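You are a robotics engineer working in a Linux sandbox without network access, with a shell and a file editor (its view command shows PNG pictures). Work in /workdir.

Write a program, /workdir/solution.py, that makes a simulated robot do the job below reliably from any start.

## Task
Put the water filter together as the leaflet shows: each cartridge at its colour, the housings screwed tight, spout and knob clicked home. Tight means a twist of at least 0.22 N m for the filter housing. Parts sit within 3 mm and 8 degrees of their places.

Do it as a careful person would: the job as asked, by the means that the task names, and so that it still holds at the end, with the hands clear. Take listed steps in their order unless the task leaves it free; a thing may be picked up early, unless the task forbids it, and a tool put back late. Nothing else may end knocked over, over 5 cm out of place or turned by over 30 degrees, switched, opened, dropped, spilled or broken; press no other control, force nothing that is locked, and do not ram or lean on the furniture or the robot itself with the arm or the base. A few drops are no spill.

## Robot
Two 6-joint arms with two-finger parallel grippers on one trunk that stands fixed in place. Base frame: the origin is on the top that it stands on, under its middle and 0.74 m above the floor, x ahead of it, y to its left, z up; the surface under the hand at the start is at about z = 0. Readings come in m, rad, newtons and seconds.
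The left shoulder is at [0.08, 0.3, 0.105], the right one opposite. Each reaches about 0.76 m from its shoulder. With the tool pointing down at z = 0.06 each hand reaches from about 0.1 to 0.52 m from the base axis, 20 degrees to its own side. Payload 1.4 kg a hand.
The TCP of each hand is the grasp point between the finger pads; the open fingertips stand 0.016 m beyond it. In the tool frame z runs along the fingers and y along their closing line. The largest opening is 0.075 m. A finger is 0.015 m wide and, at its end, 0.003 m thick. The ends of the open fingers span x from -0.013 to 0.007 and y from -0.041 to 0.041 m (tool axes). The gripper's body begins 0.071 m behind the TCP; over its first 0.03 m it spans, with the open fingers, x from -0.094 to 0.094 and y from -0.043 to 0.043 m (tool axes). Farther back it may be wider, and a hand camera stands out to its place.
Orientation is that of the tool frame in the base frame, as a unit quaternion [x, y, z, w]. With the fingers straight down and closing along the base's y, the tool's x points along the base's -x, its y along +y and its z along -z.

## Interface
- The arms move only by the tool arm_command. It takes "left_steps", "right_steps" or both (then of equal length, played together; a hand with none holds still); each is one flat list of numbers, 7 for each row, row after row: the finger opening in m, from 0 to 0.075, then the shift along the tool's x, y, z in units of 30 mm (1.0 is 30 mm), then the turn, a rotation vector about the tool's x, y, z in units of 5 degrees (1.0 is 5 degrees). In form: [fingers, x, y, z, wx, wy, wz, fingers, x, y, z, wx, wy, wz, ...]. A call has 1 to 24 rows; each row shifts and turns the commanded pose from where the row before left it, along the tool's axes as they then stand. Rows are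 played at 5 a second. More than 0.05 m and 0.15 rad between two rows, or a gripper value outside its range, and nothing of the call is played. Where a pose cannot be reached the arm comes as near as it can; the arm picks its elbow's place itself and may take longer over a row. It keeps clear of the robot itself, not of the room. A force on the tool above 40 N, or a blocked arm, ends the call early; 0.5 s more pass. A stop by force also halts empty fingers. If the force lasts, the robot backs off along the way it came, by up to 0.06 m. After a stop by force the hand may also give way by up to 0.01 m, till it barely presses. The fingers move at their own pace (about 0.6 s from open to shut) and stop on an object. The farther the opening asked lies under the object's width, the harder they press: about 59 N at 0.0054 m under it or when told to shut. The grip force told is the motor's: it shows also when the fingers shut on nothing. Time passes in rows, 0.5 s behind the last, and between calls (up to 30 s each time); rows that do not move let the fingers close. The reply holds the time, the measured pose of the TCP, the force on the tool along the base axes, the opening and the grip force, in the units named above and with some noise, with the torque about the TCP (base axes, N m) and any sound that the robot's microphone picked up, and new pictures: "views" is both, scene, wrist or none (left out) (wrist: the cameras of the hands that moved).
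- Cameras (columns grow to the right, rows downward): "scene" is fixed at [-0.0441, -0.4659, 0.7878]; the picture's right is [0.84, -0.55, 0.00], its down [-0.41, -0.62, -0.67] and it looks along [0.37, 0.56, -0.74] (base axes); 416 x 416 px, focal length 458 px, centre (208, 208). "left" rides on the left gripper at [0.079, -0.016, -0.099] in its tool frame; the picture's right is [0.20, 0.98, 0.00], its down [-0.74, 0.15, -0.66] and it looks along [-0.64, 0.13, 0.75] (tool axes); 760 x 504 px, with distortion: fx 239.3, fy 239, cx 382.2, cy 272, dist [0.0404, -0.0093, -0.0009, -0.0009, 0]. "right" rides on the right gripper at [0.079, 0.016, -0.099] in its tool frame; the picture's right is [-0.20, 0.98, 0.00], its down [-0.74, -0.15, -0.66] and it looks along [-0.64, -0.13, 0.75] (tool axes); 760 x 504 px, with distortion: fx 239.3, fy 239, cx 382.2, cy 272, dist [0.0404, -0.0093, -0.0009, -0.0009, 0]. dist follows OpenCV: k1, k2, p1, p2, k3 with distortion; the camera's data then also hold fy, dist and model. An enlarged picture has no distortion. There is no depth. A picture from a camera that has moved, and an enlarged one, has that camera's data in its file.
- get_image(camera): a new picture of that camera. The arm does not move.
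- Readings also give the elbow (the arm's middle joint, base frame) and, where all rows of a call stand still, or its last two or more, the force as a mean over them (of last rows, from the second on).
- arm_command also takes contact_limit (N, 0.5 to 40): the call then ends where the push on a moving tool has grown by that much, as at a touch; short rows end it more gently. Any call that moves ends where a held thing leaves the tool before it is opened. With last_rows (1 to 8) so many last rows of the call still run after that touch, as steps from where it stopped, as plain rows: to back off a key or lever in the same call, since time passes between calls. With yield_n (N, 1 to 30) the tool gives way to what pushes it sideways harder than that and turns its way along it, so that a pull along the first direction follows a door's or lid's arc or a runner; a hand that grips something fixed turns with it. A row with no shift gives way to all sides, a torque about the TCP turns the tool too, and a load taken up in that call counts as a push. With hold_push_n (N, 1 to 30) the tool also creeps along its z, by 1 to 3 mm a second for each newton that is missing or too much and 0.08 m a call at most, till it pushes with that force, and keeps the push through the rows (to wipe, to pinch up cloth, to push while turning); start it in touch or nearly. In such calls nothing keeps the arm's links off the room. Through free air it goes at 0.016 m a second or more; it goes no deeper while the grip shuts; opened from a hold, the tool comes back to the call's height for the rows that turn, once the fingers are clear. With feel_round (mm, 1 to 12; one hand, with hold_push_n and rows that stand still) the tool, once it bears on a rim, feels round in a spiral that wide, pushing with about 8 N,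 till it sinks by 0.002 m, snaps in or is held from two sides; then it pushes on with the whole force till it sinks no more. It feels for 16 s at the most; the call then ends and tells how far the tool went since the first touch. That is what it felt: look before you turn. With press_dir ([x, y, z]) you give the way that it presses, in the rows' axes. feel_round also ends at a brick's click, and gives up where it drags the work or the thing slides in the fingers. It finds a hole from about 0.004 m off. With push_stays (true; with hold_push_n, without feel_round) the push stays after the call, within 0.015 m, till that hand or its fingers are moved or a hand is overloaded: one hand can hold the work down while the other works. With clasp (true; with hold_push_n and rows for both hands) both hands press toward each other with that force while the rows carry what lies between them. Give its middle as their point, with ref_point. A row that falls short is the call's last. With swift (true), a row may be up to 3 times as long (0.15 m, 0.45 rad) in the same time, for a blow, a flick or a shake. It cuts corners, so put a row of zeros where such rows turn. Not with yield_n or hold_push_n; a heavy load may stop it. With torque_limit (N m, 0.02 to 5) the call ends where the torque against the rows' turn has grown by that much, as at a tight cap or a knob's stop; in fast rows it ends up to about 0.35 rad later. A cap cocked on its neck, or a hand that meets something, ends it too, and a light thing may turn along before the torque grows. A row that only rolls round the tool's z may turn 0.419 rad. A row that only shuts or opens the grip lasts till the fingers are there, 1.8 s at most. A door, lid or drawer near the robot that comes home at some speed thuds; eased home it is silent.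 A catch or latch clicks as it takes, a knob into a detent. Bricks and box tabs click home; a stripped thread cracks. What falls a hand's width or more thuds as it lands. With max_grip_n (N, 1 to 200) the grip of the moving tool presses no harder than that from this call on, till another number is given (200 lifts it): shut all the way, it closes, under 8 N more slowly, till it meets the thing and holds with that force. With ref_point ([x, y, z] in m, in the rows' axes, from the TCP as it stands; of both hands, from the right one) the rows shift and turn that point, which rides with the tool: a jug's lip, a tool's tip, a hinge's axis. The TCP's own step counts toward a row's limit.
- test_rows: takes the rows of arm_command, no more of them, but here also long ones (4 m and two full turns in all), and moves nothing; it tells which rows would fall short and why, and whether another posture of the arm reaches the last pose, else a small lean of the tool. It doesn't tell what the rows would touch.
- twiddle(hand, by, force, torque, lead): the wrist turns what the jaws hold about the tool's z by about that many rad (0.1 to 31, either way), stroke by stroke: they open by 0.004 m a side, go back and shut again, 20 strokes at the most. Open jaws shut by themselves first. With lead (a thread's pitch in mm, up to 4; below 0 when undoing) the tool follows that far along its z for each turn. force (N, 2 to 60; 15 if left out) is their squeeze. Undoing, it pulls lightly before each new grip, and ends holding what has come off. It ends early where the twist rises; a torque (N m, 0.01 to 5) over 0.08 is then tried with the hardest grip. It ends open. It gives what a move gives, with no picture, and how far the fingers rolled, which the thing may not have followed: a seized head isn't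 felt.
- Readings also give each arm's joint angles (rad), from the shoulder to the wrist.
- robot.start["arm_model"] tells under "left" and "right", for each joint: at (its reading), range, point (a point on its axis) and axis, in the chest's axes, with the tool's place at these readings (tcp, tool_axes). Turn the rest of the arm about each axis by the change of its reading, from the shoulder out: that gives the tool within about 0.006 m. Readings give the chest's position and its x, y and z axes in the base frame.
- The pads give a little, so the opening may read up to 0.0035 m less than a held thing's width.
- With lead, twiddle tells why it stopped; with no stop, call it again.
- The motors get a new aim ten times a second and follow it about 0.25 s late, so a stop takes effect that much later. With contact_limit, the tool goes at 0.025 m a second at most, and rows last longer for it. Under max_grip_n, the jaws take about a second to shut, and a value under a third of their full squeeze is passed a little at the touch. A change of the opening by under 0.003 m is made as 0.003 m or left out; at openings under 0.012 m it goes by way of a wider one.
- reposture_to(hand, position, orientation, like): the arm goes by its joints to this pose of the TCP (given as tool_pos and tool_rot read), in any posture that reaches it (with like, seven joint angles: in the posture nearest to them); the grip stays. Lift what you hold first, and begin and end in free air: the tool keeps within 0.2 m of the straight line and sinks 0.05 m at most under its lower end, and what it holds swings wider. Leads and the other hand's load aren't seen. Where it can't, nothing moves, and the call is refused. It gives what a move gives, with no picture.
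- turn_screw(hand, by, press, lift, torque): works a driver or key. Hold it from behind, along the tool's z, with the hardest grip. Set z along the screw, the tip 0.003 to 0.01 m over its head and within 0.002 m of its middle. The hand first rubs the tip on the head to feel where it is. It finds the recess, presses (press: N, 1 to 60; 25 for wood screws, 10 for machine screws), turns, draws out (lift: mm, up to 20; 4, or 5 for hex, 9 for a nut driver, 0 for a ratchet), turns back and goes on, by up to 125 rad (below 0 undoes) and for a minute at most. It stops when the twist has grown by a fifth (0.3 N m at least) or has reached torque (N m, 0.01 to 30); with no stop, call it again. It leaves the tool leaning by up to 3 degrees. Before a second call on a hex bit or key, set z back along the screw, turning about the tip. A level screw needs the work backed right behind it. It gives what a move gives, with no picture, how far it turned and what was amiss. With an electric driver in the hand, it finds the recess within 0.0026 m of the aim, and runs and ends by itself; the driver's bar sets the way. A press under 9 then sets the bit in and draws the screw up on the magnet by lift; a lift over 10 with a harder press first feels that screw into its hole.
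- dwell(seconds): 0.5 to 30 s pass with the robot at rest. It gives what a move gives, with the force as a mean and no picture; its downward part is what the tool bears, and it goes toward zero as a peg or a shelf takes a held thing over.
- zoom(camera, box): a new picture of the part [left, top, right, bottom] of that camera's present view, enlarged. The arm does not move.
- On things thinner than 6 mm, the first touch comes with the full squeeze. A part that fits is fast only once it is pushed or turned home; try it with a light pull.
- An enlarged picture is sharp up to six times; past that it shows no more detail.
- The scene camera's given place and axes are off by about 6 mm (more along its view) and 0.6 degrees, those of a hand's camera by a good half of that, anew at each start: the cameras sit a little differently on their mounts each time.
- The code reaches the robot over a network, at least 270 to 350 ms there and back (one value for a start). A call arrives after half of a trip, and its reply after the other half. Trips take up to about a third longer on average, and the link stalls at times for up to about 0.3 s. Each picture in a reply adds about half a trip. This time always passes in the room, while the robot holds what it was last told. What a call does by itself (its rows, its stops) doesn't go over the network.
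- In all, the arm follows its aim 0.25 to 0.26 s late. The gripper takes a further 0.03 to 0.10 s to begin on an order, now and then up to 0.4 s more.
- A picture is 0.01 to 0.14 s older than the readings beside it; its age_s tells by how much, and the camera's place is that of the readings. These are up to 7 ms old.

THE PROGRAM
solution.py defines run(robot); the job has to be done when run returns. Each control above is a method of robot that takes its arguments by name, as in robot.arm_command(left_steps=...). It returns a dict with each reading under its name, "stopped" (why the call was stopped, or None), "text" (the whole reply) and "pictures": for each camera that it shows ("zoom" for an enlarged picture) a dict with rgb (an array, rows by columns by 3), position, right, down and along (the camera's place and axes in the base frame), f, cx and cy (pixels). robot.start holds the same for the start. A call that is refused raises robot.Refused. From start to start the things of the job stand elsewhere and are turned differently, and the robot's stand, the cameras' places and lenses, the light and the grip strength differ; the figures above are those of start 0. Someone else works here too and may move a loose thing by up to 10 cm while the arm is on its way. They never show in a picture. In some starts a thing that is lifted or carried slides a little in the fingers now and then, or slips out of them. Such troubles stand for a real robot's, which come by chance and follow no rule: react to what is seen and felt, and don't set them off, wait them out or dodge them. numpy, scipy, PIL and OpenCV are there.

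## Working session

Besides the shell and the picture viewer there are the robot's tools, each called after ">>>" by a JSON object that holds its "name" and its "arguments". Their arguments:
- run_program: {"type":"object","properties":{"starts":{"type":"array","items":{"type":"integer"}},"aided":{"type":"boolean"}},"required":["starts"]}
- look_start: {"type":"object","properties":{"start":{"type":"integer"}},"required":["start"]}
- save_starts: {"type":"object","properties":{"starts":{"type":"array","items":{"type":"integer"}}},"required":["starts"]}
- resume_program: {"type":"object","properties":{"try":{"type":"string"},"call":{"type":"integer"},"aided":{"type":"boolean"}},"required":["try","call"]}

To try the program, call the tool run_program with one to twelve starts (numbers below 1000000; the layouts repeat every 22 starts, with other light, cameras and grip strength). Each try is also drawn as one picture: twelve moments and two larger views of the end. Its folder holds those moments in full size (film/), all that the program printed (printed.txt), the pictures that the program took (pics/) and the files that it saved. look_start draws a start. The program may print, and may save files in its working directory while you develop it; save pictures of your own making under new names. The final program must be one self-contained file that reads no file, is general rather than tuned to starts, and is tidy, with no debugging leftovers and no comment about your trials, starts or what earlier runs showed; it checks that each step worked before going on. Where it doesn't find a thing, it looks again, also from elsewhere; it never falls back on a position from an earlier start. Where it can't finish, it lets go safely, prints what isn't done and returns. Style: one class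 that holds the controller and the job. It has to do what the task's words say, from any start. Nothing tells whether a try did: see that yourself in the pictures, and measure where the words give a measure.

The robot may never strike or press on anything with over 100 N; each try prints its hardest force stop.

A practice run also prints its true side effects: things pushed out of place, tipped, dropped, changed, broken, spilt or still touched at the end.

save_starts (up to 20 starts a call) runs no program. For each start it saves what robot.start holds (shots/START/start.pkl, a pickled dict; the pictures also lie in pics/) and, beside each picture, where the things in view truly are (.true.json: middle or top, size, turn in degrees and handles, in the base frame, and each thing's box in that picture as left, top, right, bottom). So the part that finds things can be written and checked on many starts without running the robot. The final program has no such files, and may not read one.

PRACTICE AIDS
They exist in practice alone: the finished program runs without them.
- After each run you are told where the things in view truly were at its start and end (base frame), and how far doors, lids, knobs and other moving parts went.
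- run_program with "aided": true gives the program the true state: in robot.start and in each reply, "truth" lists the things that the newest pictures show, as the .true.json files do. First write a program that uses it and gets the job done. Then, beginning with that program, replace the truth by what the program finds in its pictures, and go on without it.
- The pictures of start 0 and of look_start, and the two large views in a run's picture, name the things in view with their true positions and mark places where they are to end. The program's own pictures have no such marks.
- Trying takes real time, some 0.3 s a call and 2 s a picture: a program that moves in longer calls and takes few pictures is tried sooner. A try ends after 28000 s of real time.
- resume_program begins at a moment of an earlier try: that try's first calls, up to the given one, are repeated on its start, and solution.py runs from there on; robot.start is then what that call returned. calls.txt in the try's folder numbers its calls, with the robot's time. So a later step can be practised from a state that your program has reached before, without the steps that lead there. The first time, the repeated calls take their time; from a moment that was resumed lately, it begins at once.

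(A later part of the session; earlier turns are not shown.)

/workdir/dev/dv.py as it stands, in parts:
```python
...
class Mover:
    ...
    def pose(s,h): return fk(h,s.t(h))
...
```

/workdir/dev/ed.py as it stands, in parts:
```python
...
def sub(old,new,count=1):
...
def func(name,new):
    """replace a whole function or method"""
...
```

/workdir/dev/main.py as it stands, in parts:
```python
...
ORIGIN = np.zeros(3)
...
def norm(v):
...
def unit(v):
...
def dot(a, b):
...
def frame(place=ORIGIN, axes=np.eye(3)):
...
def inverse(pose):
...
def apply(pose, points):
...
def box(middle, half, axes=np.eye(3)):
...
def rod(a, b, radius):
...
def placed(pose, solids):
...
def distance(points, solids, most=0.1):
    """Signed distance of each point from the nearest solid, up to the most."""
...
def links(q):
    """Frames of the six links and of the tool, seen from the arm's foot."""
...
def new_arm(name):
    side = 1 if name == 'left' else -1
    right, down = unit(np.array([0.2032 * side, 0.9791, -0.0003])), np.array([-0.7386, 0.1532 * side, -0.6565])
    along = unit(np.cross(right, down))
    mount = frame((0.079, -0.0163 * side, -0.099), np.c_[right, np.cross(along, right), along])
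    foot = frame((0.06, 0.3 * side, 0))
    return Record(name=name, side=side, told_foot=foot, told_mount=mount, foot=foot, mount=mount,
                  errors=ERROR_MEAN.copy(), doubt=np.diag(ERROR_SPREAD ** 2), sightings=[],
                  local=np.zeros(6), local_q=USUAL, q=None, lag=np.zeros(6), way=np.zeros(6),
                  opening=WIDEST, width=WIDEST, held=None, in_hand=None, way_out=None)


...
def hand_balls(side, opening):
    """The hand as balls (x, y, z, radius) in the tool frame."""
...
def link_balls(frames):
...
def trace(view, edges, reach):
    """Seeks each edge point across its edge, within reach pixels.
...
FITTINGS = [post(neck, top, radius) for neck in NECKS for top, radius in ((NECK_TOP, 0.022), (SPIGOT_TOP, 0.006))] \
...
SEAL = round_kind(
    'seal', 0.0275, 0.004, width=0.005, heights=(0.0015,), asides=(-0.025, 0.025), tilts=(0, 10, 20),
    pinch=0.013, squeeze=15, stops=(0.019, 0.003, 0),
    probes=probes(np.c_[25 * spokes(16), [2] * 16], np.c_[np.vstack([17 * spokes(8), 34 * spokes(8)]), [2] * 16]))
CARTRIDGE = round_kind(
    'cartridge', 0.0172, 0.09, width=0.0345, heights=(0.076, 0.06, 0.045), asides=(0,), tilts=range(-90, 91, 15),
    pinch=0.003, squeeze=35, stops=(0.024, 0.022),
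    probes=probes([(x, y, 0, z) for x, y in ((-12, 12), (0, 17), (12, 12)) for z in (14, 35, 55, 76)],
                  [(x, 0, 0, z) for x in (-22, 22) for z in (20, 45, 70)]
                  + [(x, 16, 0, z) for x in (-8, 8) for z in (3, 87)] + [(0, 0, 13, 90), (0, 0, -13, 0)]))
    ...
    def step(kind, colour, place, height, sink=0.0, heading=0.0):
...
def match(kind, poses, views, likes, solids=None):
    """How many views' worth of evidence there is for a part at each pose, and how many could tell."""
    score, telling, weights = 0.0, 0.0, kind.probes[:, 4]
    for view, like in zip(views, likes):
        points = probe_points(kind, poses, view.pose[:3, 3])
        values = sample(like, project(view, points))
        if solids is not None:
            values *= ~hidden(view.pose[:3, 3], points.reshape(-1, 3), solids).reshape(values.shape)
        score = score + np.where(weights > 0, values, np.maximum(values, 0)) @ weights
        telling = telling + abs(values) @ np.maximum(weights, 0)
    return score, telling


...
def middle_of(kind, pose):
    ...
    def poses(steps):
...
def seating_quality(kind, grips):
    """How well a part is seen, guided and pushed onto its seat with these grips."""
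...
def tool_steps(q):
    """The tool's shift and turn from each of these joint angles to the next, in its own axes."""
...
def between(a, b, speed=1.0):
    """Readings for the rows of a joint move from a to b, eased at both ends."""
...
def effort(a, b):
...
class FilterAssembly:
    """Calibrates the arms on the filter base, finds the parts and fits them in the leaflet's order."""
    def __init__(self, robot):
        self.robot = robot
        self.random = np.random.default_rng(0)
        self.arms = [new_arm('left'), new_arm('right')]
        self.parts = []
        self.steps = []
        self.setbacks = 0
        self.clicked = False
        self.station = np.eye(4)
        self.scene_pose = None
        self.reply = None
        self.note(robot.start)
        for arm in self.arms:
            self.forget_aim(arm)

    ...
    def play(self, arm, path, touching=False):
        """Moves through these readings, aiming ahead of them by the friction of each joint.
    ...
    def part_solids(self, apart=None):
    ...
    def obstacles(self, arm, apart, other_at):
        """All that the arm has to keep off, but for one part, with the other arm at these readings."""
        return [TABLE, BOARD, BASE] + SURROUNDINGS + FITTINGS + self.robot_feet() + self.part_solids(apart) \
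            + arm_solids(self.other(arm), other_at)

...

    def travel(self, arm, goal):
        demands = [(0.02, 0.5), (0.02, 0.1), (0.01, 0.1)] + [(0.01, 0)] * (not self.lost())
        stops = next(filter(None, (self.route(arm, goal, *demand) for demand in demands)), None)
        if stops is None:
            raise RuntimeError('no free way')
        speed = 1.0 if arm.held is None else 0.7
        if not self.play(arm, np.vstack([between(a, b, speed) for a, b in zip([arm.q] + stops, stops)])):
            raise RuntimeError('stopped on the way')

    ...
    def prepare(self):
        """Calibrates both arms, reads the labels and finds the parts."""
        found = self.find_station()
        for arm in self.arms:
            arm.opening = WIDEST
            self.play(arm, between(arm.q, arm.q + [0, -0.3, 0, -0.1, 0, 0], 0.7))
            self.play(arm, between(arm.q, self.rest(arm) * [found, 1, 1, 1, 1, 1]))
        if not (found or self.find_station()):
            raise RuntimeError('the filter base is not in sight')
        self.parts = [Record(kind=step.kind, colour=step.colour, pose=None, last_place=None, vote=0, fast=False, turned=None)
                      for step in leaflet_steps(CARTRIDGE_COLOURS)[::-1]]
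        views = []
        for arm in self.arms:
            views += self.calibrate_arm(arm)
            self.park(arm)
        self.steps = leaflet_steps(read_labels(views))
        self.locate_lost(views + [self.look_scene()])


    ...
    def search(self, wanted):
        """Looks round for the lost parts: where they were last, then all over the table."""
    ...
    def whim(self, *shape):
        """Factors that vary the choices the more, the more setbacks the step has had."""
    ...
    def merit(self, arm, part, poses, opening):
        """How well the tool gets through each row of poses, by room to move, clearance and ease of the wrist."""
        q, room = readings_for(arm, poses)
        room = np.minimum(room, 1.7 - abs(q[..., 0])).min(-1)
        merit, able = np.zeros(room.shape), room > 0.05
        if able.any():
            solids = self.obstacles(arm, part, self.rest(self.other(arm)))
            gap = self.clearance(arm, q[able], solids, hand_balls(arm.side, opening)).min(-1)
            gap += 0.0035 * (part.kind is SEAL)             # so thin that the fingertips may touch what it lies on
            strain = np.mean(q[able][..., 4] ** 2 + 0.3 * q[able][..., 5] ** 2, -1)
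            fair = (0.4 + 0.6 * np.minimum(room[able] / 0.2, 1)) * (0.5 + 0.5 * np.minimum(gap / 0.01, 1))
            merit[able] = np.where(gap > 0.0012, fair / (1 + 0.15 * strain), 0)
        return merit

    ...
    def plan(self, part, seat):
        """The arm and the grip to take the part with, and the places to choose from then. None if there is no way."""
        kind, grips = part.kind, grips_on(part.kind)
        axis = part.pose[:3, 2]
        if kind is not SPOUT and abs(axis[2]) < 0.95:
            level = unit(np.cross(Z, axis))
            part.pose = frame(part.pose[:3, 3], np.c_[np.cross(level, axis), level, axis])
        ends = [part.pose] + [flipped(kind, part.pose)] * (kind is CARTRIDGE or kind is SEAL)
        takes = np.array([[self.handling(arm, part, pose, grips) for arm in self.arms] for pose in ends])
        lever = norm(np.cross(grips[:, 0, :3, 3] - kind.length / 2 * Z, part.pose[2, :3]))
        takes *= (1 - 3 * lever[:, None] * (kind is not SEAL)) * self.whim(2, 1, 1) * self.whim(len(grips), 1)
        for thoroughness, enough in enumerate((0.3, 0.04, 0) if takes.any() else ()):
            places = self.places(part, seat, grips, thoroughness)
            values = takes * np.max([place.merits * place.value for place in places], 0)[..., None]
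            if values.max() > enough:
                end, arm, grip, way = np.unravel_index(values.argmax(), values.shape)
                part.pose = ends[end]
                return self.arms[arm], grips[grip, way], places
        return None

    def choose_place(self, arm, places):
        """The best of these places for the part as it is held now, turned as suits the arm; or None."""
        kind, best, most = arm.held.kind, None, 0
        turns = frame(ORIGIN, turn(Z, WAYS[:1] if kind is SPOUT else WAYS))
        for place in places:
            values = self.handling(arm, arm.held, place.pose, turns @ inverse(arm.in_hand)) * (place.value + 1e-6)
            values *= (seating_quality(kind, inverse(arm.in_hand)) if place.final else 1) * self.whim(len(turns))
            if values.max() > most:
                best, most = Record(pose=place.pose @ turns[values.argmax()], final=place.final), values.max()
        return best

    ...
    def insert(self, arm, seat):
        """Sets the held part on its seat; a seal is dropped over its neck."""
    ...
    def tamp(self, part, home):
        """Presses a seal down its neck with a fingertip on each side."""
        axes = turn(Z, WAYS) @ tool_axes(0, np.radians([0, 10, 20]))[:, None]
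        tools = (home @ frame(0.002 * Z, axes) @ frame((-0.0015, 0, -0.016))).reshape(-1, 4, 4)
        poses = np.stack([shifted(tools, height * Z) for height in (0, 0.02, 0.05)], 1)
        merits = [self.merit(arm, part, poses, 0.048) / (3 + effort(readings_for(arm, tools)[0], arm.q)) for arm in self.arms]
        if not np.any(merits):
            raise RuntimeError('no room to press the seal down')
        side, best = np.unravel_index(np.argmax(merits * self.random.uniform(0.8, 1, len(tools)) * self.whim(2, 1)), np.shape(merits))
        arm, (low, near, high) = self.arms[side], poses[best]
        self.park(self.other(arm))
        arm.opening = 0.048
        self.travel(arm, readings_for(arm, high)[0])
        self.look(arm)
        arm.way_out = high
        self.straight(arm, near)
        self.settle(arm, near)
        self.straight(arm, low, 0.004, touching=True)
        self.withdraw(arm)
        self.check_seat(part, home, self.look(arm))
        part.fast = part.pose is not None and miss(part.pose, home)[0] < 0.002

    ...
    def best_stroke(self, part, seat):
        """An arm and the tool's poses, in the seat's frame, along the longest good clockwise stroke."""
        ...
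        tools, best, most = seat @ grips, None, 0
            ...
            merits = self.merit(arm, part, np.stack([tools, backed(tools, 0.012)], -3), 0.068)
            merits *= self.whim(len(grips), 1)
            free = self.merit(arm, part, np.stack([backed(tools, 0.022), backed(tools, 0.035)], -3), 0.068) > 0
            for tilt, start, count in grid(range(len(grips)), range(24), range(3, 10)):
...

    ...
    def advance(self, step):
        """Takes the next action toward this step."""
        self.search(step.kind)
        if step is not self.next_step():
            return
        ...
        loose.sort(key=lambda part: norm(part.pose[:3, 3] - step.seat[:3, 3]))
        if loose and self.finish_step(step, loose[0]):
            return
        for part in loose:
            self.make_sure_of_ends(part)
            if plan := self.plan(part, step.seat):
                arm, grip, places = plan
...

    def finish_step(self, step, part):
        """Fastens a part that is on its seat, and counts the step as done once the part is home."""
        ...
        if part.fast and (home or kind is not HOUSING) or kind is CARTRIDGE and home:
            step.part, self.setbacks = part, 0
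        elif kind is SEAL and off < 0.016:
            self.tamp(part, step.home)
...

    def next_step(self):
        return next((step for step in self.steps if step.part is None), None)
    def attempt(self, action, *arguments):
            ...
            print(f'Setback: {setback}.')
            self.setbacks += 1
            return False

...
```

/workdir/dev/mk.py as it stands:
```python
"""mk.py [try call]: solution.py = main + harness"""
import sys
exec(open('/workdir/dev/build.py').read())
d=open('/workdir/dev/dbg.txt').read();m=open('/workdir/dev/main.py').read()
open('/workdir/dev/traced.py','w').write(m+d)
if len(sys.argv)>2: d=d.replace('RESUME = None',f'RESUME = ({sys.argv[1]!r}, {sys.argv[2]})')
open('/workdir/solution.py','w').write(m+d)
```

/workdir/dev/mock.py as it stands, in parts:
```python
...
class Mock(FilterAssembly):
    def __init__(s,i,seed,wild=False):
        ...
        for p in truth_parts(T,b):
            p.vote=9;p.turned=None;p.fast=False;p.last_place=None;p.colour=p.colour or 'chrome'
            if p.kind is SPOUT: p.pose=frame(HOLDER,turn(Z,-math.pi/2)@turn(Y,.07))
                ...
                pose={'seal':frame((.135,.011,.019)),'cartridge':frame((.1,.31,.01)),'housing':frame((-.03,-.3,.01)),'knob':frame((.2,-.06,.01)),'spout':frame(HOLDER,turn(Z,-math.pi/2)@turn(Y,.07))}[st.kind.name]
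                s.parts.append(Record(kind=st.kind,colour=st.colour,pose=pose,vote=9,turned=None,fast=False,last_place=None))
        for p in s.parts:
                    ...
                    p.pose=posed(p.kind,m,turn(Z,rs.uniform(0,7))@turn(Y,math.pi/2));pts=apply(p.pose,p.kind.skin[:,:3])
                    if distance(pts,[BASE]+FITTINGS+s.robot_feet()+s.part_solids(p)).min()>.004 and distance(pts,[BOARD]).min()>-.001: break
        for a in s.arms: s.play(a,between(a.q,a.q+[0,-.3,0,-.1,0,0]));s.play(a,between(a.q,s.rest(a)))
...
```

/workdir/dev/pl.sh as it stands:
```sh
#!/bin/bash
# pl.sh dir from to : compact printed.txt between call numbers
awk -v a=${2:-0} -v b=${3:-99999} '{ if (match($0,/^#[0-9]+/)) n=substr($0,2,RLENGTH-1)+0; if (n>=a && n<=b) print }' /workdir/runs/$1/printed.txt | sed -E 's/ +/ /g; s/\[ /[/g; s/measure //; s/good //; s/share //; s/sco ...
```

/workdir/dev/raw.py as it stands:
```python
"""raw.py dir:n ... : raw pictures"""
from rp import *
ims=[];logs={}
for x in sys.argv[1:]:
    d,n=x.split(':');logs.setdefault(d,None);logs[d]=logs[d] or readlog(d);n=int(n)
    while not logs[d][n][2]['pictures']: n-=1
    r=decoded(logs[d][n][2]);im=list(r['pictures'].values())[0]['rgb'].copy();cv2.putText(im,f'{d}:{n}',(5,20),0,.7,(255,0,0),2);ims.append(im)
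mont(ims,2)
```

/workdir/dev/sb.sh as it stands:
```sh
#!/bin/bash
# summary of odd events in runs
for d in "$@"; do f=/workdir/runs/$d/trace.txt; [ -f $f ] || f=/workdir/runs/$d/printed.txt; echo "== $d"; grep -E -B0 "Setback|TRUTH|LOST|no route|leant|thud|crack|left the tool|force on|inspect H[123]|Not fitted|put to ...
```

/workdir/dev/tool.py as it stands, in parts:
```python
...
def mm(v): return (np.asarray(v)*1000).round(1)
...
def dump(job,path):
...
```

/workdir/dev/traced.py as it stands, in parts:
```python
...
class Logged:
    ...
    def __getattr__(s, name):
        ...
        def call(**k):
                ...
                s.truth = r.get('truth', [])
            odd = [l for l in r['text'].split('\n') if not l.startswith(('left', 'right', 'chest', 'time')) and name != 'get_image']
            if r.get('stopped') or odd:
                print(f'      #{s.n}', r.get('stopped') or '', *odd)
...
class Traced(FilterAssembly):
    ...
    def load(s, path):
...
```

```bash
cd /workdir/dev; cp main.py ../solution.py; cat >> ../solution.py <<'EOF'


def run(robot):
    import pickle
    job = FilterAssembly(robot)
    arm, rs, out = job.arms[1], np.random.default_rng(1), []
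    job.play(arm, between(arm.q, np.array([0, 0, -0.1, 1.0, 0, 0])))
    job.play(job.arms[0], between(job.arms[0].q, np.array([0.9, -0.4, -0.3, 1.3, 0, 0])))
    balls = hand_balls(-1, 0.068)
    q = rs.uniform((-1.7, -1.1, -0.5, -0.6, -1.4, -2.0), (1.7, 0.8, 1.19, 1.5, 1.4, 2.0), (60000, 6))
    F = links(q)
    P = apply(F[:, 6], balls[:, :3])
    own = np.minimum((distance(apply(inverse(F[:, 1]), P), [rod(ORIGIN, 0.28 * Z, 0.045)], 1) - balls[:, 3]).min(1),
                     (distance(P, [rod(ORIGIN, 0.16 * Z, 0.05)], 1) - balls[:, 3]).min(1))
    keep = (own < 0.03) & (own > -0.03) & ((P[..., 2] - balls[:, 3]).min(1) > 0.0) & (F[:, 6, 2, 2] < -0.2)
    print(keep.sum())
    for goal in q[keep][:400]:
        path = arm.aim + (goal - arm.aim) * np.r_[0, np.linspace(0.1, 0.6, 6), np.linspace(0.625, 1, 18)][:, None]
        rows = np.insert(tool_steps(path) / np.repeat((0.03, math.radians(5)), 3), 0, 0.068, 1)
        try:
            r = robot.test_rows(right_steps=rows.ravel().tolist())
        except robot.Refused as e:
            continue
        out.append((path, r['text']))
    pickle.dump(out, open('probe.pkl', 'wb'))
    for p, t in out[:3]:
        print(t[:500])
EOF
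```

```text
(no output)
```

>>> {"name": "run_program", "arguments": {"starts": [1], "aided": true}}

```text
start 1: the program ran to its end; ended at 150 s after 402 calls; force stops 0; side effects: none; picture: runs/034_start1/film.png
truly, at the start (base frame, m): housing seal middle [0.415, 0.24, 0.021], turned -90.0 degrees; sediment cartridge middle [0.254, 0.248, 0.055], turned 47.0 degrees; housing seal middle [0.415, 0.148, 0.021], turned -90.0 degrees; carbon cartridge middle [0.301, 0.327, 0.055], turned -11.0 degrees; housing seal middle [0.415, 0.056, 0.021], turned -90.0 degrees; ceramic cartridge middle [0.223, 0.36, 0.055], turned 135.0 degrees; filter housing middle [0.221, -0.169, 0.037], turned 86.0 degrees; filter housing middle [0.217, -0.306, 0.037], turned 172.0 degrees; filter housing middle [0.413, -0.269, 0.037], turned 91.0 degrees; filter spout middle [0.43, -0.148, 0.087], turned -90.0 degrees; flow knob middle [0.473, -0.101, 0.021], turned 45.0 degrees; grey filter board middle [0.355, 0.045, 0.014], turned -90.0 degrees; water filter base middle [0.28, 0.045, 0.046], turned -90.0 degrees; leaflet middle [0.639, 0.047, 0.133], turned -92.0 degrees
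truly, at the end (base frame, m): housing seal middle [0.415, 0.24, 0.021], turned -90.0 degrees; sediment cartridge middle [0.254, 0.248, 0.055], turned 47.0 degrees; housing seal middle [0.415, 0.148, 0.021], turned -90.0 degrees; carbon cartridge middle [0.301, 0.327, 0.055], turned -11.0 degrees; housing seal middle [0.415, 0.056, 0.021], turned -90.0 degrees; ceramic cartridge middle [0.223, 0.36, 0.055], turned 135.0 degrees; filter housing middle [0.221, -0.169, 0.037], turned 86.0 degrees; filter housing middle [0.217, -0.306, 0.037], turned 172.0 degrees; filter housing middle [0.413, -0.269, 0.037], turned 91.0 degrees; filter spout middle [0.43, -0.148, 0.087], turned -90.0 degrees; flow knob middle [0.473, -0.101, 0.021], turned 45.0 degrees; grey filter board middle [0.355, 0.045, 0.014], turned -90.0 degrees; water filter base middle [0.28, 0.045, 0.046], turned -90.0 degrees; leaflet middle [0.639, 0.047, 0.133], turned -92.0 degrees
2107
every row is in reach
every row is in reach
every row is in reach
```

```bash
cd /workdir/dev; cat > s1.py <<'EOF'
from tool import *
import re,collections
out=pickle.load(open('/workdir/runs/034_start1/probe.pkl','rb'));print(len(out))
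print(collections.Counter(re.sub(r'[-\d.]+','N',t)[:130] for p,t in out).most_common(6))
B=hand_balls(-1,.068);rows=[]
for p,t in out:
    m=re.search(r"row (\d+): the arm would meet the robot's body; short by ([\d.]+)",t) or re.search(r"row (\d+)[^;]*meet the robot's body; short by ([\d.]+)",t)
    k=int(m.group(1)) if m else None
    if m: rows.append((p[k-1],p[k],float(m.group(2))))
print(len(rows))
def ds(q):
    F=links(q);P=apply(F[6],B[:,:3]);r=[]
    for S in (placed(F[1],[rod(ORIGIN,.28*Z,.045)]),[rod(ORIGIN,.16*Z,.05)]):
        d=distance(P,S,1)-B[:,3];i=d.argmin();r+=[mm(d[i]),mm(B[i,:3]).round()]
    return r
for a,b,s in rows[:40]: print(b.round(2),s,*ds(b))
EOF
python s1.py
```

```text
400
[('every row is in reach', 250), ("right hand would fall short: row N, N, N, N, N (row N: the arm would meet the robot's body; short by N m and N rad; no clear postu", 19), ("right hand would fall short: row N, N, N, N (row N: the arm would meet the robot's body; short by N m and N rad; no clear posture ", 18), ("right hand would fall short: row N (row N: the arm would meet the robot's body; short by N m and N rad; no clear posture reaches t", 17), ("right hand would fall short: row N, N, N (row N: the arm would meet the robot's body; short by N m and N rad; no clear posture rea", 16), ("right hand would fall short: row N, N, N, N, N, N (row N: the arm would meet the robot's body; short by N m and N rad; no clear po", 16)]
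150
[ 1.51  0.2   0.68  1.49 -0.75  0.4 ] 0.004 -22.8 [  88.   18. -111.] 15.2 [  88.   18. -111.]
[-1.04 -0.85  0.86  1.4   0.63 -1.63] 0.005 -3.9 [  7.  62. -56.] -10.2 [  7.  63. -70.]
[ 0.23 -0.94  1.02  1.07  0.09  1.3 ] 0.005 21.8 [  7. -63. -70.] 14.3 [-14. -63. -70.]
[ 0.22 -0.75  0.77  1.35 -0.01  0.07] 0.005 -19.7 [  88.   18. -111.] 18.0 [  88.   18. -111.]
[-1.51 -0.93  0.88  0.9  -0.96  0.35] 0.01 -3.9 [  88.   18. -111.] -6.9 [  88.   18. -111.]
[-1.24 -0.85  0.89  1.19 -0.1  -0.9 ] 0.008 2.3 [  7.  63. -70.] -0.8 [  7.  63. -70.]
[-0.15 -0.26  0.9   1.29  0.58 -1.57] 0.009 2.2 [  7.  63. -70.] 10.6 [  7.  62. -56.]
[ 1.59 -0.48  1.03  0.84 -0.91  0.67] 0.004 38.5 [  42.    9. -116.] 10.9 [  88.   18. -111.]
[ 1.4  -0.17  0.95  1.38  0.97 -0.14] 0.006 -16.5 [  88.   18. -111.] 18.0 [  7. -63. -70.]
[ 0.53  0.28  0.73  1.44  0.21 -1.25] 0.008 6.3 [  7.  51. -34.] -8.2 [ 7. 37. 16.]
[-1.48 -0.16  0.85  1.26  0.72 -1.02] 0.007 -10.0 [  88.   18. -111.] -0.9 [  88.   18. -111.]
[-0.53 -0.4   0.82  1.17 -0.42  0.37] 0.009 -10.5 [  88.   18. -111.] -13.3 [  88.   18. -111.]
[-1.46  0.36  0.51  1.45  0.23  0.01] 0.006 14.0 [  88.   18. -111.] 52.1 [  7. -37.  16.]
[-0.9  -0.05  0.69  1.27 -0.2   0.69] 0.003 45.0 [  7. -51. -34.] 50.3 [  7. -37.  16.]
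[-1.02 -0.06  0.89  1.06 -0.51 -0.75] 0.011 31.6 [  7.  63. -70.] 43.1 [  7.  63. -70.]
[-0.05 -0.33  0.78  1.36  0.25  0.35] 0.004 6.2 [  7. -56. -46.] 16.4 [  7. -51. -34.]
[-1.39 -0.27  0.92  1.23  1.19 -1.43] 0.002 31.9 [  88.   18. -111.] 10.2 [  88.   18. -111.]
[ 1.4  -0.82  0.9   0.77  0.1  -0.23] 0.007 -9.4 [  88.   18. -111.] -8.7 [  88.   18. -111.]
[-1.1  -0.32  1.01  1.39 -1.01 -1.3 ] 0.005 3.1 [-96.  63. -70.] 6.6 [-96.  63. -70.]
[ 0.31  0.09  0.82  1.25  0.6  -0.01] 0.004 -5.2 [  88.   18. -111.] 25.5 [  88.   18. -111.]
[-1.05 -0.8   0.73  1.24  0.83 -0.55] 0.004 -15.2 [  88.   18. -111.] -3.3 [  88.   18. -111.]
[-0.99 -0.52  0.76  1.23 -0.58 -0.03] 0.004 -17.8 [  88.   18. -111.] 11.2 [  88.   18. -111.]
[ 0.62 -0.96  0.99  1.34 -0.79  1.49] 0.006 -4.6 [  7. -63. -70.] -8.0 [  7. -63. -70.]
[-1.32 -1.03  1.03  1.04 -0.14 -1.92] 0.01 25.6 [-82.  33. -78.] 10.6 [-96.  63. -70.]
[ 0.62 -0.78  0.91  1.14 -0.39  0.5 ] 0.007 -7.3 [  88.   18. -111.] -13.4 [  88.   18. -111.]
[ 0.39 -0.89  0.96  0.69  0.8  -0.25] 0.007 -4.3 [  88.   18. -111.] -4.6 [  88.   18. -111.]
[ 0.76 -0.32  0.8   1.16  1.15 -0.79] 0.011 -13.4 [  88.   18. -111.] -5.2 [  88.   18. -111.]
[ 1.51 -0.78  0.72  1.45 -0.18 -0.24] 0.007 -17.6 [  88.   18. -111.] 3.1 [  7.  56. -46.]
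[-0.64 -0.71  0.85  1.01  0.14 -0.48] 0.008 -7.0 [  88.   18. -111.] -18.3 [  88.   18. -111.]
[-0.24 -0.13  0.88  1.3  -0.56 -0.52] 0.006 5.3 [  7.  63. -70.] 15.3 [  7.  62. -56.]
[ 0.82 -0.55  0.81  1.3   0.11 -0.88] 0.004 3.0 [  7.  56. -46.] 5.8 [  7.  63. -70.]
[-0.74 -0.46  0.93  0.86 -1.13  0.21] 0.01 -14.0 [  88.   18. -111.] -5.3 [  88.   18. -111.]
[ 1.32 -0.48  0.94  0.78 -0.89  0.05] 0.004 -12.1 [  88.   18. -111.] -3.4 [  88.   18. -111.]
[-0.31 -0.69  0.76  1.28 -0.54  0.42] 0.006 -10.8 [  88.   18. -111.] -10.1 [  88.   18. -111.]
[ 0.74 -0.35  0.9   1.23  0.27  1.55] 0.005 10.6 [-75. -63. -70.] 20.4 [-75. -62. -56.]
[ 1.32 -0.23  0.89  1.31  0.45  1.56] 0.014 0.4 [-96. -63. -70.] 8.2 [-96. -62. -56.]
[-0.53 -0.61  0.98  1.24 -0.73  1.4 ] 0.007 -0.0 [  7. -63. -70.] 4.4 [  7. -63. -70.]
[ 0.03 -0.75  0.8   1.09 -0.84 -0.03] 0.008 -8.9 [  88.   18. -111.] -2.1 [  88.   18. -111.]
[-0.67 -0.92  0.92  1.4  -0.74  1.58] 0.009 -5.8 [  7. -63. -70.] -13.6 [  7. -63. -70.]
[ 0.42 -0.43  1.04  1.09  0.72 -1.62] 0.005 27.7 [-34.  63. -70.] 16.8 [  7.  63. -70.]
```

```bash
cd /workdir/dev; cat >> s1.py <<'EOF'
print('----')
bad=np.array([b for a,b,s in rows]+[[1.493,-0.425,1.03,0.97,-0.5126,-1.6]]);ok=np.array([a for a,b,s in rows]+[p[-1] for p,t in out if t.startswith('every')])
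def own(q,h,r):
    F=links(q);P=apply(F[:,6],B[:,:3])
    return np.minimum((distance(apply(inverse(F[:,1]),P),[rod(ORIGIN,.28*Z,r)],1)-B[:,3]).min(1),(distance(P,[rod(ORIGIN,.16*Z,.05),box(-.01*X,(.038,.105,h))],1)-B[:,3]).min(1))
for h in (.008,.04,.055,.067,.08):
    d=mm(own(bad,h,.045));e=mm(own(ok,h,.045));print(h,'bad',np.percentile(d,(10,50,90)).round(),np.sort(d)[-8:],'last',d[-1],'ok',np.percentile(e,(1,10,50)).round())
d=mm(own(bad,.067,.045))
for q,x in zip(bad,d):
    if x>9: print(q.round(2),x,*ds(q))
EOF
python s1.py | sed -n '/----/,$p'
```

```text
----
0.008 bad [-16.  -2.  16.] [31.5 31.6 32.3 33.7 35.6 42.6 46.2 49.3] last 31.6 ok [-17. -10.  10.]
0.04 bad [-16.  -3.  10.] [13.4 14.3 14.5 17.6 20.7 23.  32.3 46.2] last 20.7 ok [-17. -10.   9.]
0.055 bad [-16.  -4.   6.] [10.6 10.9 11.6 13.4 14.3 23.  32.3 46.2] last 6.0 ok [-17. -10.   8.]
0.067 bad [-16.  -5.   5.] [10.2 10.6 11.6 13.4 14.3 23.  32.3 46.2] last -5.9 ok [-18. -10.   5.]
0.08 bad [-16.  -6.   4.] [ 9.1 10.2 10.6 13.4 14.3 23.  32.3 46.2] last -11.2 ok [-19. -11.   5.]
[ 0.23 -0.94  1.02  1.07  0.09  1.3 ] 14.3 21.8 [  7. -63. -70.] 14.3 [-14. -63. -70.]
[-1.32 -1.03  1.03  1.04 -0.14 -1.92] 10.6 25.6 [-82.  33. -78.] 10.6 [-96.  63. -70.]
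[-0.02 -1.03  1.15  0.96  0.54  0.56] 9.1 25.5 [ -5. -33. -78.] 9.1 [  18.    4. -119.]
[ 0.66 -0.21  0.84  1.15  0.21  0.75] 10.2 20.2 [  7. -63. -70.] 32.3 [  7. -62. -56.]
[ 1.36  0.03  0.72  1.22  1.1  -0.02] 23.0 23.0 [  88.   18. -111.] 61.0 [  88.   18. -111.]
[ 1.4   0.1   0.46  1.12  0.57 -0.31] 46.2 46.2 [  88.   18. -111.] 68.8 [  88.   18. -111.]
[ 1.65  0.12  0.86  0.79 -1.08 -0.12] 13.4 13.4 [  88.   18. -111.] 27.6 [  88.   18. -111.]
[-1.05 -0.69  1.    1.08  0.46 -1.19] 11.6 21.3 [ -5.  33. -78.] 11.6 [  7.  63. -70.]
[1.33 0.08 0.69 0.99 0.71 0.01] 32.3 32.3 [  88.   18. -111.] 49.7 [  88.   18. -111.]
```

```bash
cd /workdir/dev; cat >> s1.py <<'EOF'
print('====')
foot=frame((.06,-.3,0))
def trunk(q,S):
    F=foot@links(q);P=apply(F[:,6],B[:,:3]);return np.minimum((distance(P,S,1)-B[:,3]).min(1),distance(link_balls(F),S,1).min(1)-.048)
sel=own(bad,.06,.045)>.012;allok=np.vstack([p[8:] for p,t in out if t.startswith('every')]+[ok])
for q in bad[sel]:
    F=foot@links(q);P=apply(F[6],B[:,:3]);i=np.argmin(norm(P[:,:2])-B[:,3]);print(q.round(2),mm(P[i]),mm(B[i,3]),mm(link_balls(F)[-3:]).round().tolist())
for r,h in((.055,.12),(.055,.2),(.07,.12),(.07,.16),(.07,.25)):
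    S=[rod(ORIGIN,h*Z,r)];print(r,h,mm(trunk(bad[sel],S)),np.sort(mm(trunk(allok,S)))[:8])
EOF
python s1.py | sed -n '/====/,$p'
```

```text
====
[ 0.23 -0.94  1.02  1.07  0.09  1.3 ] [ 113.3 -147.1  185.6] 22.0 [[130.0, -284.0, 266.0], [144.0, -280.0, 232.0], [207.0, -266.0, 259.0]]
[ 1.36  0.03  0.72  1.22  1.1  -0.02] [  5.1  -9.3 170.5] 0.0 [[110.0, -70.0, 212.0], [106.0, -84.0, 178.0], [120.0, -21.0, 151.0]]
[ 1.4   0.1   0.46  1.12  0.57 -0.31] [  0.6  -2.6 168.9] 0.0 [[109.0, -23.0, 250.0], [108.0, -27.0, 214.0], [120.0, 41.0, 206.0]]
[ 1.65  0.12  0.86  0.79 -1.08 -0.12] [ 71.1 -77.8 109.9] 34.0 [[43.0, -70.0, 161.0], [43.0, -77.0, 124.0], [38.0, -8.0, 110.0]]
[1.33 0.08 0.69 0.99 0.71 0.01] [  9.8 -10.3 119.1] 0.0 [[121.0, -55.0, 204.0], [119.0, -61.0, 168.0], [136.0, 6.0, 155.0]]
0.055 0.12 [124.2  -6.3 -10.3 -57.6 -21.3] [-51.8 -19.8 -17.2 -15.5 -13.7 -12.   -5.9  -5.9]
0.055 0.2 [108.7 -36.2 -43.4 -63.8 -40.8] [-53.9 -45.6 -35.2 -33.1 -33.  -32.3 -32.3 -31.6]
0.07 0.12 [111.  -18.4 -18.4 -57.6 -26.2] [-51.8 -32.7 -30.5 -27.  -26.9 -20.9 -20.9 -20.3]
0.07 0.16 [ 96.5 -33.4 -37.6 -78.8 -47.6] [-68.9 -47.1 -41.6 -40.4 -40.4 -36.9 -36.2 -35.8]
0.07 0.25 [ 93.7 -59.4 -67.4 -78.8 -55.8] [-68.9 -64.7 -62.5 -48.1 -48.  -47.3 -47.3 -46.6]
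```

```bash
cd /workdir/dev; ./pl.sh 033_start4 30 41 | grep -v measure | tail -12; ./pl.sh 033_start4 133 165; python raw.py 033_start4:142 033_start4:150
```

```text
 chrome spout [150.4 -158.8 12. ] ax [-6. -77. 997.] vote inf 
 teal knob [99.8 -70.9 10. ] ax [-0. 0. 1000.] vote 1.0 
 blue housing [-35.2 -225.2 10. ] ax [0. 0. 1000.] vote 3.76 
 blue housing [17.6 -303.1 36.8] ax [87. 996. -0.] vote 0.0 
 blue housing [-21.7 -404.4 36.8] ax [-136. 991. 0.] vote 0.0 
 red cartridge [-63.9 314.4 10. ] ax [-0. -0. 1000.] vote inf 
 yellow cartridge [-194.4 292.1 17.2] ax [1000. 7. -0.] vote inf 
 black cartridge [49.7 274.6 10. ] ax [0. -0. 1000.] vote inf 
 black seal [134.7 102.4 19. ] ax [-0. 0. 1000.] vote inf 
 black seal [134.8 10.7 19. ] ax [-0. 0. 1000.] vote inf 
 black seal [134.6 194.5 19. ] ax [-0. -0. 1000.] vote inf 
#41 120s === step 0 black seal try 1
#135 338s look l 140 0.92 
 black seal n1 26 1.00 0.50/0.50 [-0.3 -43.8 43.3] ax [-10. -2. 1000.] moved [-0.3 0.2 -2.2] ERR [0.7 -0.8 -2.7] tilt 0.6/0
#137 345s look l 246 0.95 
 black seal n1 31 1.00 0.50/0.50 [-0.5 -43.3 45.1] ax [-13. 14. 1000.] moved [-0.6 0.7 -0.4] ERR [0.4 -0.3 -0.9] tilt 1.1/0
#137 345s === step 2 black seal try 3
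#138 345s === step 3 yellow cartridge try 1
#139 345s take yellow cartridge [-104.4 292.7 17.2] ax [-1000. -7. 0.] left tilt 90 at [-3. 0. 46.]
#142 367s look l 5 0.25 UNS
#142 367s LOST red cartridge [-63.9 314.4 10. ] ax [-0. -0. 1000.]
Setback: something has been moved.
#142 367s === recover
#142 367s === step 3 yellow cartridge try 3
#145 374s look l 27 0.87 
 red cartridge n2 112 0.76 0.65/1.68 [-63.1 315.1 10.3] ax [-6. 12. 1000.] moved [1.4 -1.8 0.3] ERR [-0.4 -1.4 0.3] tilt 0.8/0
 red cartridge n2 0 0.00 0.00/0.00 UNSOUND [-144.2 59.4 17.2] ax [1000. -0. 0.] moved [0. 0. 0.] ERR [50.8 -234.6 -0.8] tilt 90.0/90
 red cartridge n2 0 0.00 0.00/0.00 UNSOUND [0. -44. 61.5] ax [0. 0. 1000.] moved [0. 0. 0.] ERR [-50. -319. 51.5] tilt 0.0/0
#148 383s look l 238 0.96 
 red cartridge n3 182 0.79 1.98/2.62 [-62.9 317.2 9.5] ax [-9. -8. 1000.] moved [1.5 -0.5 -0.5] ERR [-0.3 -0.1 -0.5] tilt 0.7/0
 red cartridge n3 0 0.00 0.00/0.00 UNSOUND [-217.3 -121.2 17.2] ax [1000. 0. 0.] moved [0. 0. 0.] ERR [-22.3 -415.2 -0.8] tilt 90.0/90
 red cartridge n3 10 0.13 -1.00/1.00 UNSOUND [-2.2 -37.6 57.8] ax [-25. -151. 988.] moved [-3.3 -0.4 -4.2] ERR [-53.3 -319.4 47.3] tilt 8.8/0
#148 383s take yellow cartridge [-104.4 292.7 17.2] ax [-1000. -7. 0.] left tilt -75 at [-3.2 0. 59.8]
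#150 395s look l 14 0.64 UNS
#150 395s LOST yellow cartridge [-104.4 292.7 17.2] ax [-1000. -7. 0.]
Setback: something has been moved.
#150 395s === recover
#150 395s === step 3 yellow cartridge try 5
#153 399s look l 170 0.97 
 yellow cartridge n2 22 0.28 0.35/0.95 UNSOUND [-168. 412.2 -0.2] ax [89. -143. 986.] moved [4. -1.9 -0.8] ERR [-12. 14.8 26.2] tilt 9.7/90
 yellow cartridge n2 72 0.97 1.00/1.00 [-121.8 357.5 19.6] ax [-691. 722. 12.] moved [2.2 -0.5 3. ] ERR [-0.9 -1. 2.2] tilt 89.3/90
 yellow cartridge n2 3 0.27 0.00/0.00 UNSOUND [-7.2 -53.1 64.1] ax [113. 131. 985.] moved [-2.1 -3.2 1.9] ERR [-52.1 -322.2 53.4] tilt 9.9/0
#156 410s look l 6 0.6 UNS
 yellow cartridge n3 26 0.16 0.61/1.93 UNSOUND [-171.2 409.5 -0.3] ax [138. -135. 981.] moved [3. -4.3 -1.1] ERR [-13. 12.4 25.9] tilt 11.2/90
 yellow cartridge n3 111 0.68 1.99/1.99 [-122.2 357.4 15.7] ax [-672. 740. 22.] moved [2.7 0.2 -0.5] ERR [-0.4 -0.3 -1.3] tilt 88.7/90
 yellow cartridge n3 3 0.27 0.00/0.00 UNSOUND [-7.2 -53.1 64.1] ax [114. 131. 985.] moved [-2.1 -3.2 1.9] ERR [-52.1 -322.2 53.4] tilt 10.0/0
#156 410s take yellow cartridge [-122.1 357.4 17.2] ax [-672. 740. 0.] left tilt 90 at [-3. 0. 61.]
#158 422s look l 0 0.0 UNS
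 yellow cartridge n1 70 0.95 1.00/1.00 [-121.3 357.7 17.7] ax [-687. 727. 6.] moved [0.2 -0.3 0.8] ERR [-0.2 -0.6 -0. ] tilt 89.6/90
#161 429s shut 34.8 32.9
#163 431s look l 0 0.0 UNS
 inspect H0 [41, 35, 27] 0.74 of 53 [-120.3 357.5 45.7] ax [-691. 723. 6.] moved [0.8 -0.6 -0.4] ERR [0.6 -1. 0. ] tilt 89.7/90
```

View /workdir/pics/m.png

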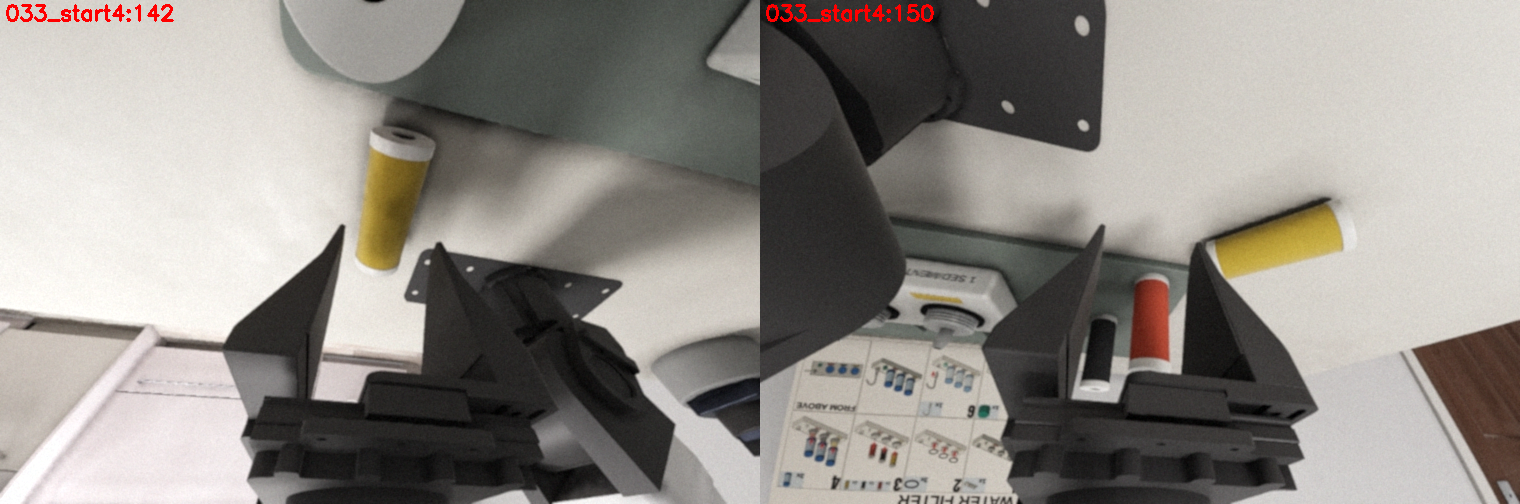

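```bash
cd /workdir/dev; cat > e.py <<'EOF'
from ed import *
sub('''        score = score + np.where(weights > 0''','''        if kind is CARTRIDGE:                               # seen end on, it shows only a white cap
            values *= abs(dot(poses[:, :3, 2], unit(view.pose[:3, 3] - middle_of(kind, poses))))[:, None] < 0.9
        score = score + np.where(weights > 0''')
func('robot_feet','''
    def robot_feet(self, grown=0.0):
        """The feet of the arms and of the camera stand. The arms refuse to come near them, hence the growth."""
        feet = [rod(a.foot[:3, 3], a.foot[:3, 3] + 0.16 * Z, 0.05 + grown) for a in self.arms]
        plates = [box(a.foot[:3, 3] - 0.01 * X, np.add((0.038, 0.105, 0.008), np.multiply(grown, (1, 1, 5))))
                  for a in self.arms]
        return feet + plates + placed(inverse(self.station), [rod(ORIGIN, 0.12 * Z, 0.055)])
''')
sub("SURROUNDINGS + FITTINGS + self.robot_feet() + self.part_solids(apart)","SURROUNDINGS + FITTINGS + self.robot_feet(0.011) + self.part_solids(apart)")
sub("[rod(ORIGIN, 0.28 * Z, 0.045)]","[rod(ORIGIN, 0.28 * Z, 0.055)]")
func('whim','')
sub(" * self.whim(2, 1, 1) * self.whim(len(grips), 1)","")
sub("takes *= (1 - 3 * lever[:, None] * (kind is not SEAL))","takes *= 1 - 3 * lever[:, None] * (kind is not SEAL)")
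sub("values *= (seating_quality(kind, inverse(arm.in_hand)) if place.final else 1) * self.whim(len(turns))","values *= seating_quality(kind, inverse(arm.in_hand)) if place.final else 1")
sub("merits * self.random.uniform(0.8, 1, len(tools)) * self.whim(2, 1)","merits * self.random.uniform(0.8, 1, len(tools))")
sub("            merits *= self.whim(len(grips), 1)\n","")
sub('''            merit[able] = np.where(gap > 0.0012, fair''','''            for failed in arm.failed_at:
                fair *= np.clip(effort(q[able], failed).min(-1) / 0.6, 0.15, 1)
            merit[able] = np.where(gap > 0.0012, fair''')
sub('''by room to move, clearance and ease of the wrist."""''','''by room to move, clearance and ease of the wrist.

        Postures like those in which the step has had a setback count less.
        """''')
sub("held=None, in_hand=None, way_out=None)","held=None, in_hand=None, way_out=None, failed_at=[])")
sub("        self.setbacks = 0\n        self.clicked","        self.last_goal = None\n        self.clicked")
sub('''            self.setbacks += 1
''','''            if self.last_goal is not None:
                arm, q = self.last_goal
                arm.failed_at.append(q)
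            self.last_goal = None
''')
sub('''    def travel(self, arm, goal):
''','''    def travel(self, arm, goal):
        self.last_goal = arm, goal
''')
sub('''            step.part, self.setbacks = part, 0
''','''            step.part = part
''')
sub('''    def next_step(self):''','''    def next_step(self):''')
sub('''        if loose and self.finish_step(step, loose[0]):
            return
        for part in loose:
''','''        if loose and self.finish_step(step, loose[0]):
            return
        for part in sorted(loose, key=lambda part: part.attempts // 3):
            part.attempts += 1
''')
sub("fast=False, turned=None)","fast=False, turned=None,\n                             attempts=0)")
sub('''        self.search(step.kind)
''','''        if step.tries == 1:
            for arm in self.arms:
                arm.failed_at = []
        self.search(step.kind)
''')
sub("Postures like those in which the step has had a setback count less.","Postures like those in which the present step has had a setback count less.")
EOF
python e.py; sed -i 's/p.turned=None;/p.turned=None;p.attempts=0;/; s/turned=None,fast/turned=None,attempts=0,fast/' mock.py
python - <<'EOF'
s=open('/workdir/dev/dbg.txt').read()
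s=s.replace("RESUME = None\n","""RESUME = None
import builtins, sys


def print(*a, **k):
    if os.getcwd().endswith('/dev'):
        return builtins.print(*a, **k)
    with open('trace.txt', 'a') as h:
        builtins.print(*a, file=h)
    if str(a[0]).startswith(('Not fitted', 'The filter is')):
        builtins.print(*a)


""")
s=s.replace("odd = [l for l in r['text'].split('\\n') if not l.startswith(('left', 'right', 'chest', 'time')) and name != 'get_image']",
 "odd = [l for l in r['text'].split('\\n') if not l.startswith(('left_', 'right_', 'chest', 'time', 'stopped', 'left joints allow', 'right joints allow')) and name != 'get_image']")
open('/workdir/dev/dbg.txt','w').write(s)
s=open('/workdir/dev/pl.sh').read()
s=s.replace("/workdir/runs/$1/printed.txt","$(ls /workdir/runs/$1/trace.txt /workdir/runs/$1/printed.txt 2>/dev/null | tail -1)")
open('/workdir/dev/pl.sh','w').write(s)
s=open('/workdir/dev/sb.sh').read().replace("-B0 ","").replace("|Error","|Error|out of reach|stopped in")
open('/workdir/dev/sb.sh','w').write(s)
EOF
(python mock.py 2 0 1 2 3 4 5 6 7 8 9 > a1.txt 2>&1 &  python mock.py 2 10 11 12 13 14 15 16 17 18 19 > a2.txt 2>&1; wait); cat a1.txt a2.txt | uniq -c | grep -v "put together" | cut -c1-200; python mk.py
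```

```text
      1 0 26s sim 837 calls 330 looks 73 seL0 seL0 seL10 caL15 caL15 caL15 hoL30 [l18x105] hoR45 [l18x105] ho_R60 [l25x120] knL-15 spR40
      1 1 63s sim 898 calls 344 looks 76 seL0 seL10 seL10 caL15 caL15 caL15 ho_R75 > hoL30 [l12x120] ho_R45 [l25x120] ho_R60 [r18x105] knR-30 !0.5 spR40 !0.5 !0.5
      1 2 58s sim 932 calls 361 looks 79 seL0 seL0 seL10 caL0 > caL15 caL15 caL15 ho_R-60 > hoL45 [l12x120] ho_R75 [l12x120] hoR30 [l18x105] knR-15 spR20
      1 3 54s sim 919 calls 358 looks 79 seL0 seL0 seL0 caL15 caL15 caL15 ho_L-60 > hoL30 [l12x105] ho_R60 > hoL30 [l12x105] ho_R60 [l25x120] knR-15 spR40 !0.5 !0.1
      1 4 38s sim 913 calls 362 looks 79 seL0 seL0 seL0 caL15 caL15 caL15 hoL30 [l12x105] ho_R-60 > hoL30 [l12x120] ho_R-60 > hoL30 [l18x105] knL0 spR40
      1 5 23s sim 835 calls 334 looks 73 seL0 seL0 seL0 caL15 caL15 caL15 hoL45 [l12x105] hoL45 [l12x105] ho_L60 [l12x120] knL0 spR40
      1 6 43s sim 842 calls 328 looks 73 seL0 seL10 seL10 caL15 caL15 caL15 hoL30 [l12x120] ho_R75 [l18x120] ho_R60 [l25x105] knR0 spR40 !0.5 !0.1
      1 7 37s sim 906 calls 353 looks 79 seL0 seL0 seL10 caL15 caL15 caL15 hoL30 [l18x105] ho_L-60 > hoL30 [l12x120] ho_R75 > hoL30 [l25x120] knL0 spR40
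      1 8 25s sim 813 calls 325 looks 73 seL0 seL0 seL10 caL15 caL15 caL15 hoL30 [l12x105] hoL45 [l18x105] hoR30 [l25x120] knL-15 spR40
      1 9 47s sim 928 calls 363 looks 79 seL0 seL0 seL0 caL15 caL15 ca_L-45 > caL15 hoL30 [l12x105] ho_R60 [l12x120] ho_R90 >lay ho_R60 [l18x105] knL0 spR40
      1 10 29s sim 849 calls 332 looks 73 seL0 seL0 seL0 caL15 caL15 caL15 hoL30 [l12x105] hoL30 [l12x120] ho_R60 [l12x120] knL-15 spR40
      1 11 64s sim 951 calls 372 looks 82 seL0 seL0 seL0 caL15 caL15 caL15 ho_R90 >lay hoL30 [l12x105] ho_R60 [l12x120] ho_L-60 >lay ho_L-45 > hoL30 [l18x105] knL0 spR40
      1 12 68s sim 1026 calls 392 looks 85 seL0 seL0 seL0 ca_L60 > caL15 caL15 caL15 ho_L-45 > hoL30 [l12x105] ho_L-60 > hoL30 [l12x120] ho_L-60 > hoL30 [l18x105] knL0 spR40
      1 13 37s sim 896 calls 352 looks 79 seL0 seL0 seL10 caL15 caL15 ca_L60 ho_L-60 > hoL30 [l12x105] ho_R60 [l18x105] ho_R-75 > hoR30 [l25x120] knR30 spR40
      1 14 49s sim 880 calls 343 looks 76 seL0 seL10 seL10 caL15 caL15 caL15 ho_R60 > hoL30 [l12x120] hoL45 [l25x120] ho_R60 [l25x105] knR30 spR40 !0.5 !0.1
      1 15 32s sim 871 calls 343 looks 76 seL0 seL0 seL10 caR45 caL15 ca_L75 > caL15 hoL30 [l12x105] hoR30 [l18x105] ho_R60 [l25x120] knR30 spR20
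      1 16 33s sim 884 calls 349 looks 76 seL0 seL0 seL0 caL15 caL15 caL15 hoL45 [l12x105] ho_R-45 > hoL45 [l12x105] ho_R75 [l12x120] knL0 spR40
      1 17 30s sim 898 calls 350 looks 76 seL0 seL0 seL0 caL15 caL15 caL15 hoL30 [l12x105] ho_R-45 > hoL30 [l12x120] ho_R60 [l18x105] knL0 spR40
      1 18 39s sim 875 calls 347 looks 76 seL0 seL0 seL0 caL15 caL15 caL15 ho_L60 [l12x105] hoL30 [l12x120] ho_R-60 > hoL30 [l18x105] knR30 spR40 !0.5
      1 19 37s sim 905 calls 346 looks 76 seL0 seL0 seL10 caL15 caL15 caL15 ho_R60 [l12x120] ho_L-45 > hoL30 [l18x120] ho_R60 [l18x105] knL-15 spR40
```

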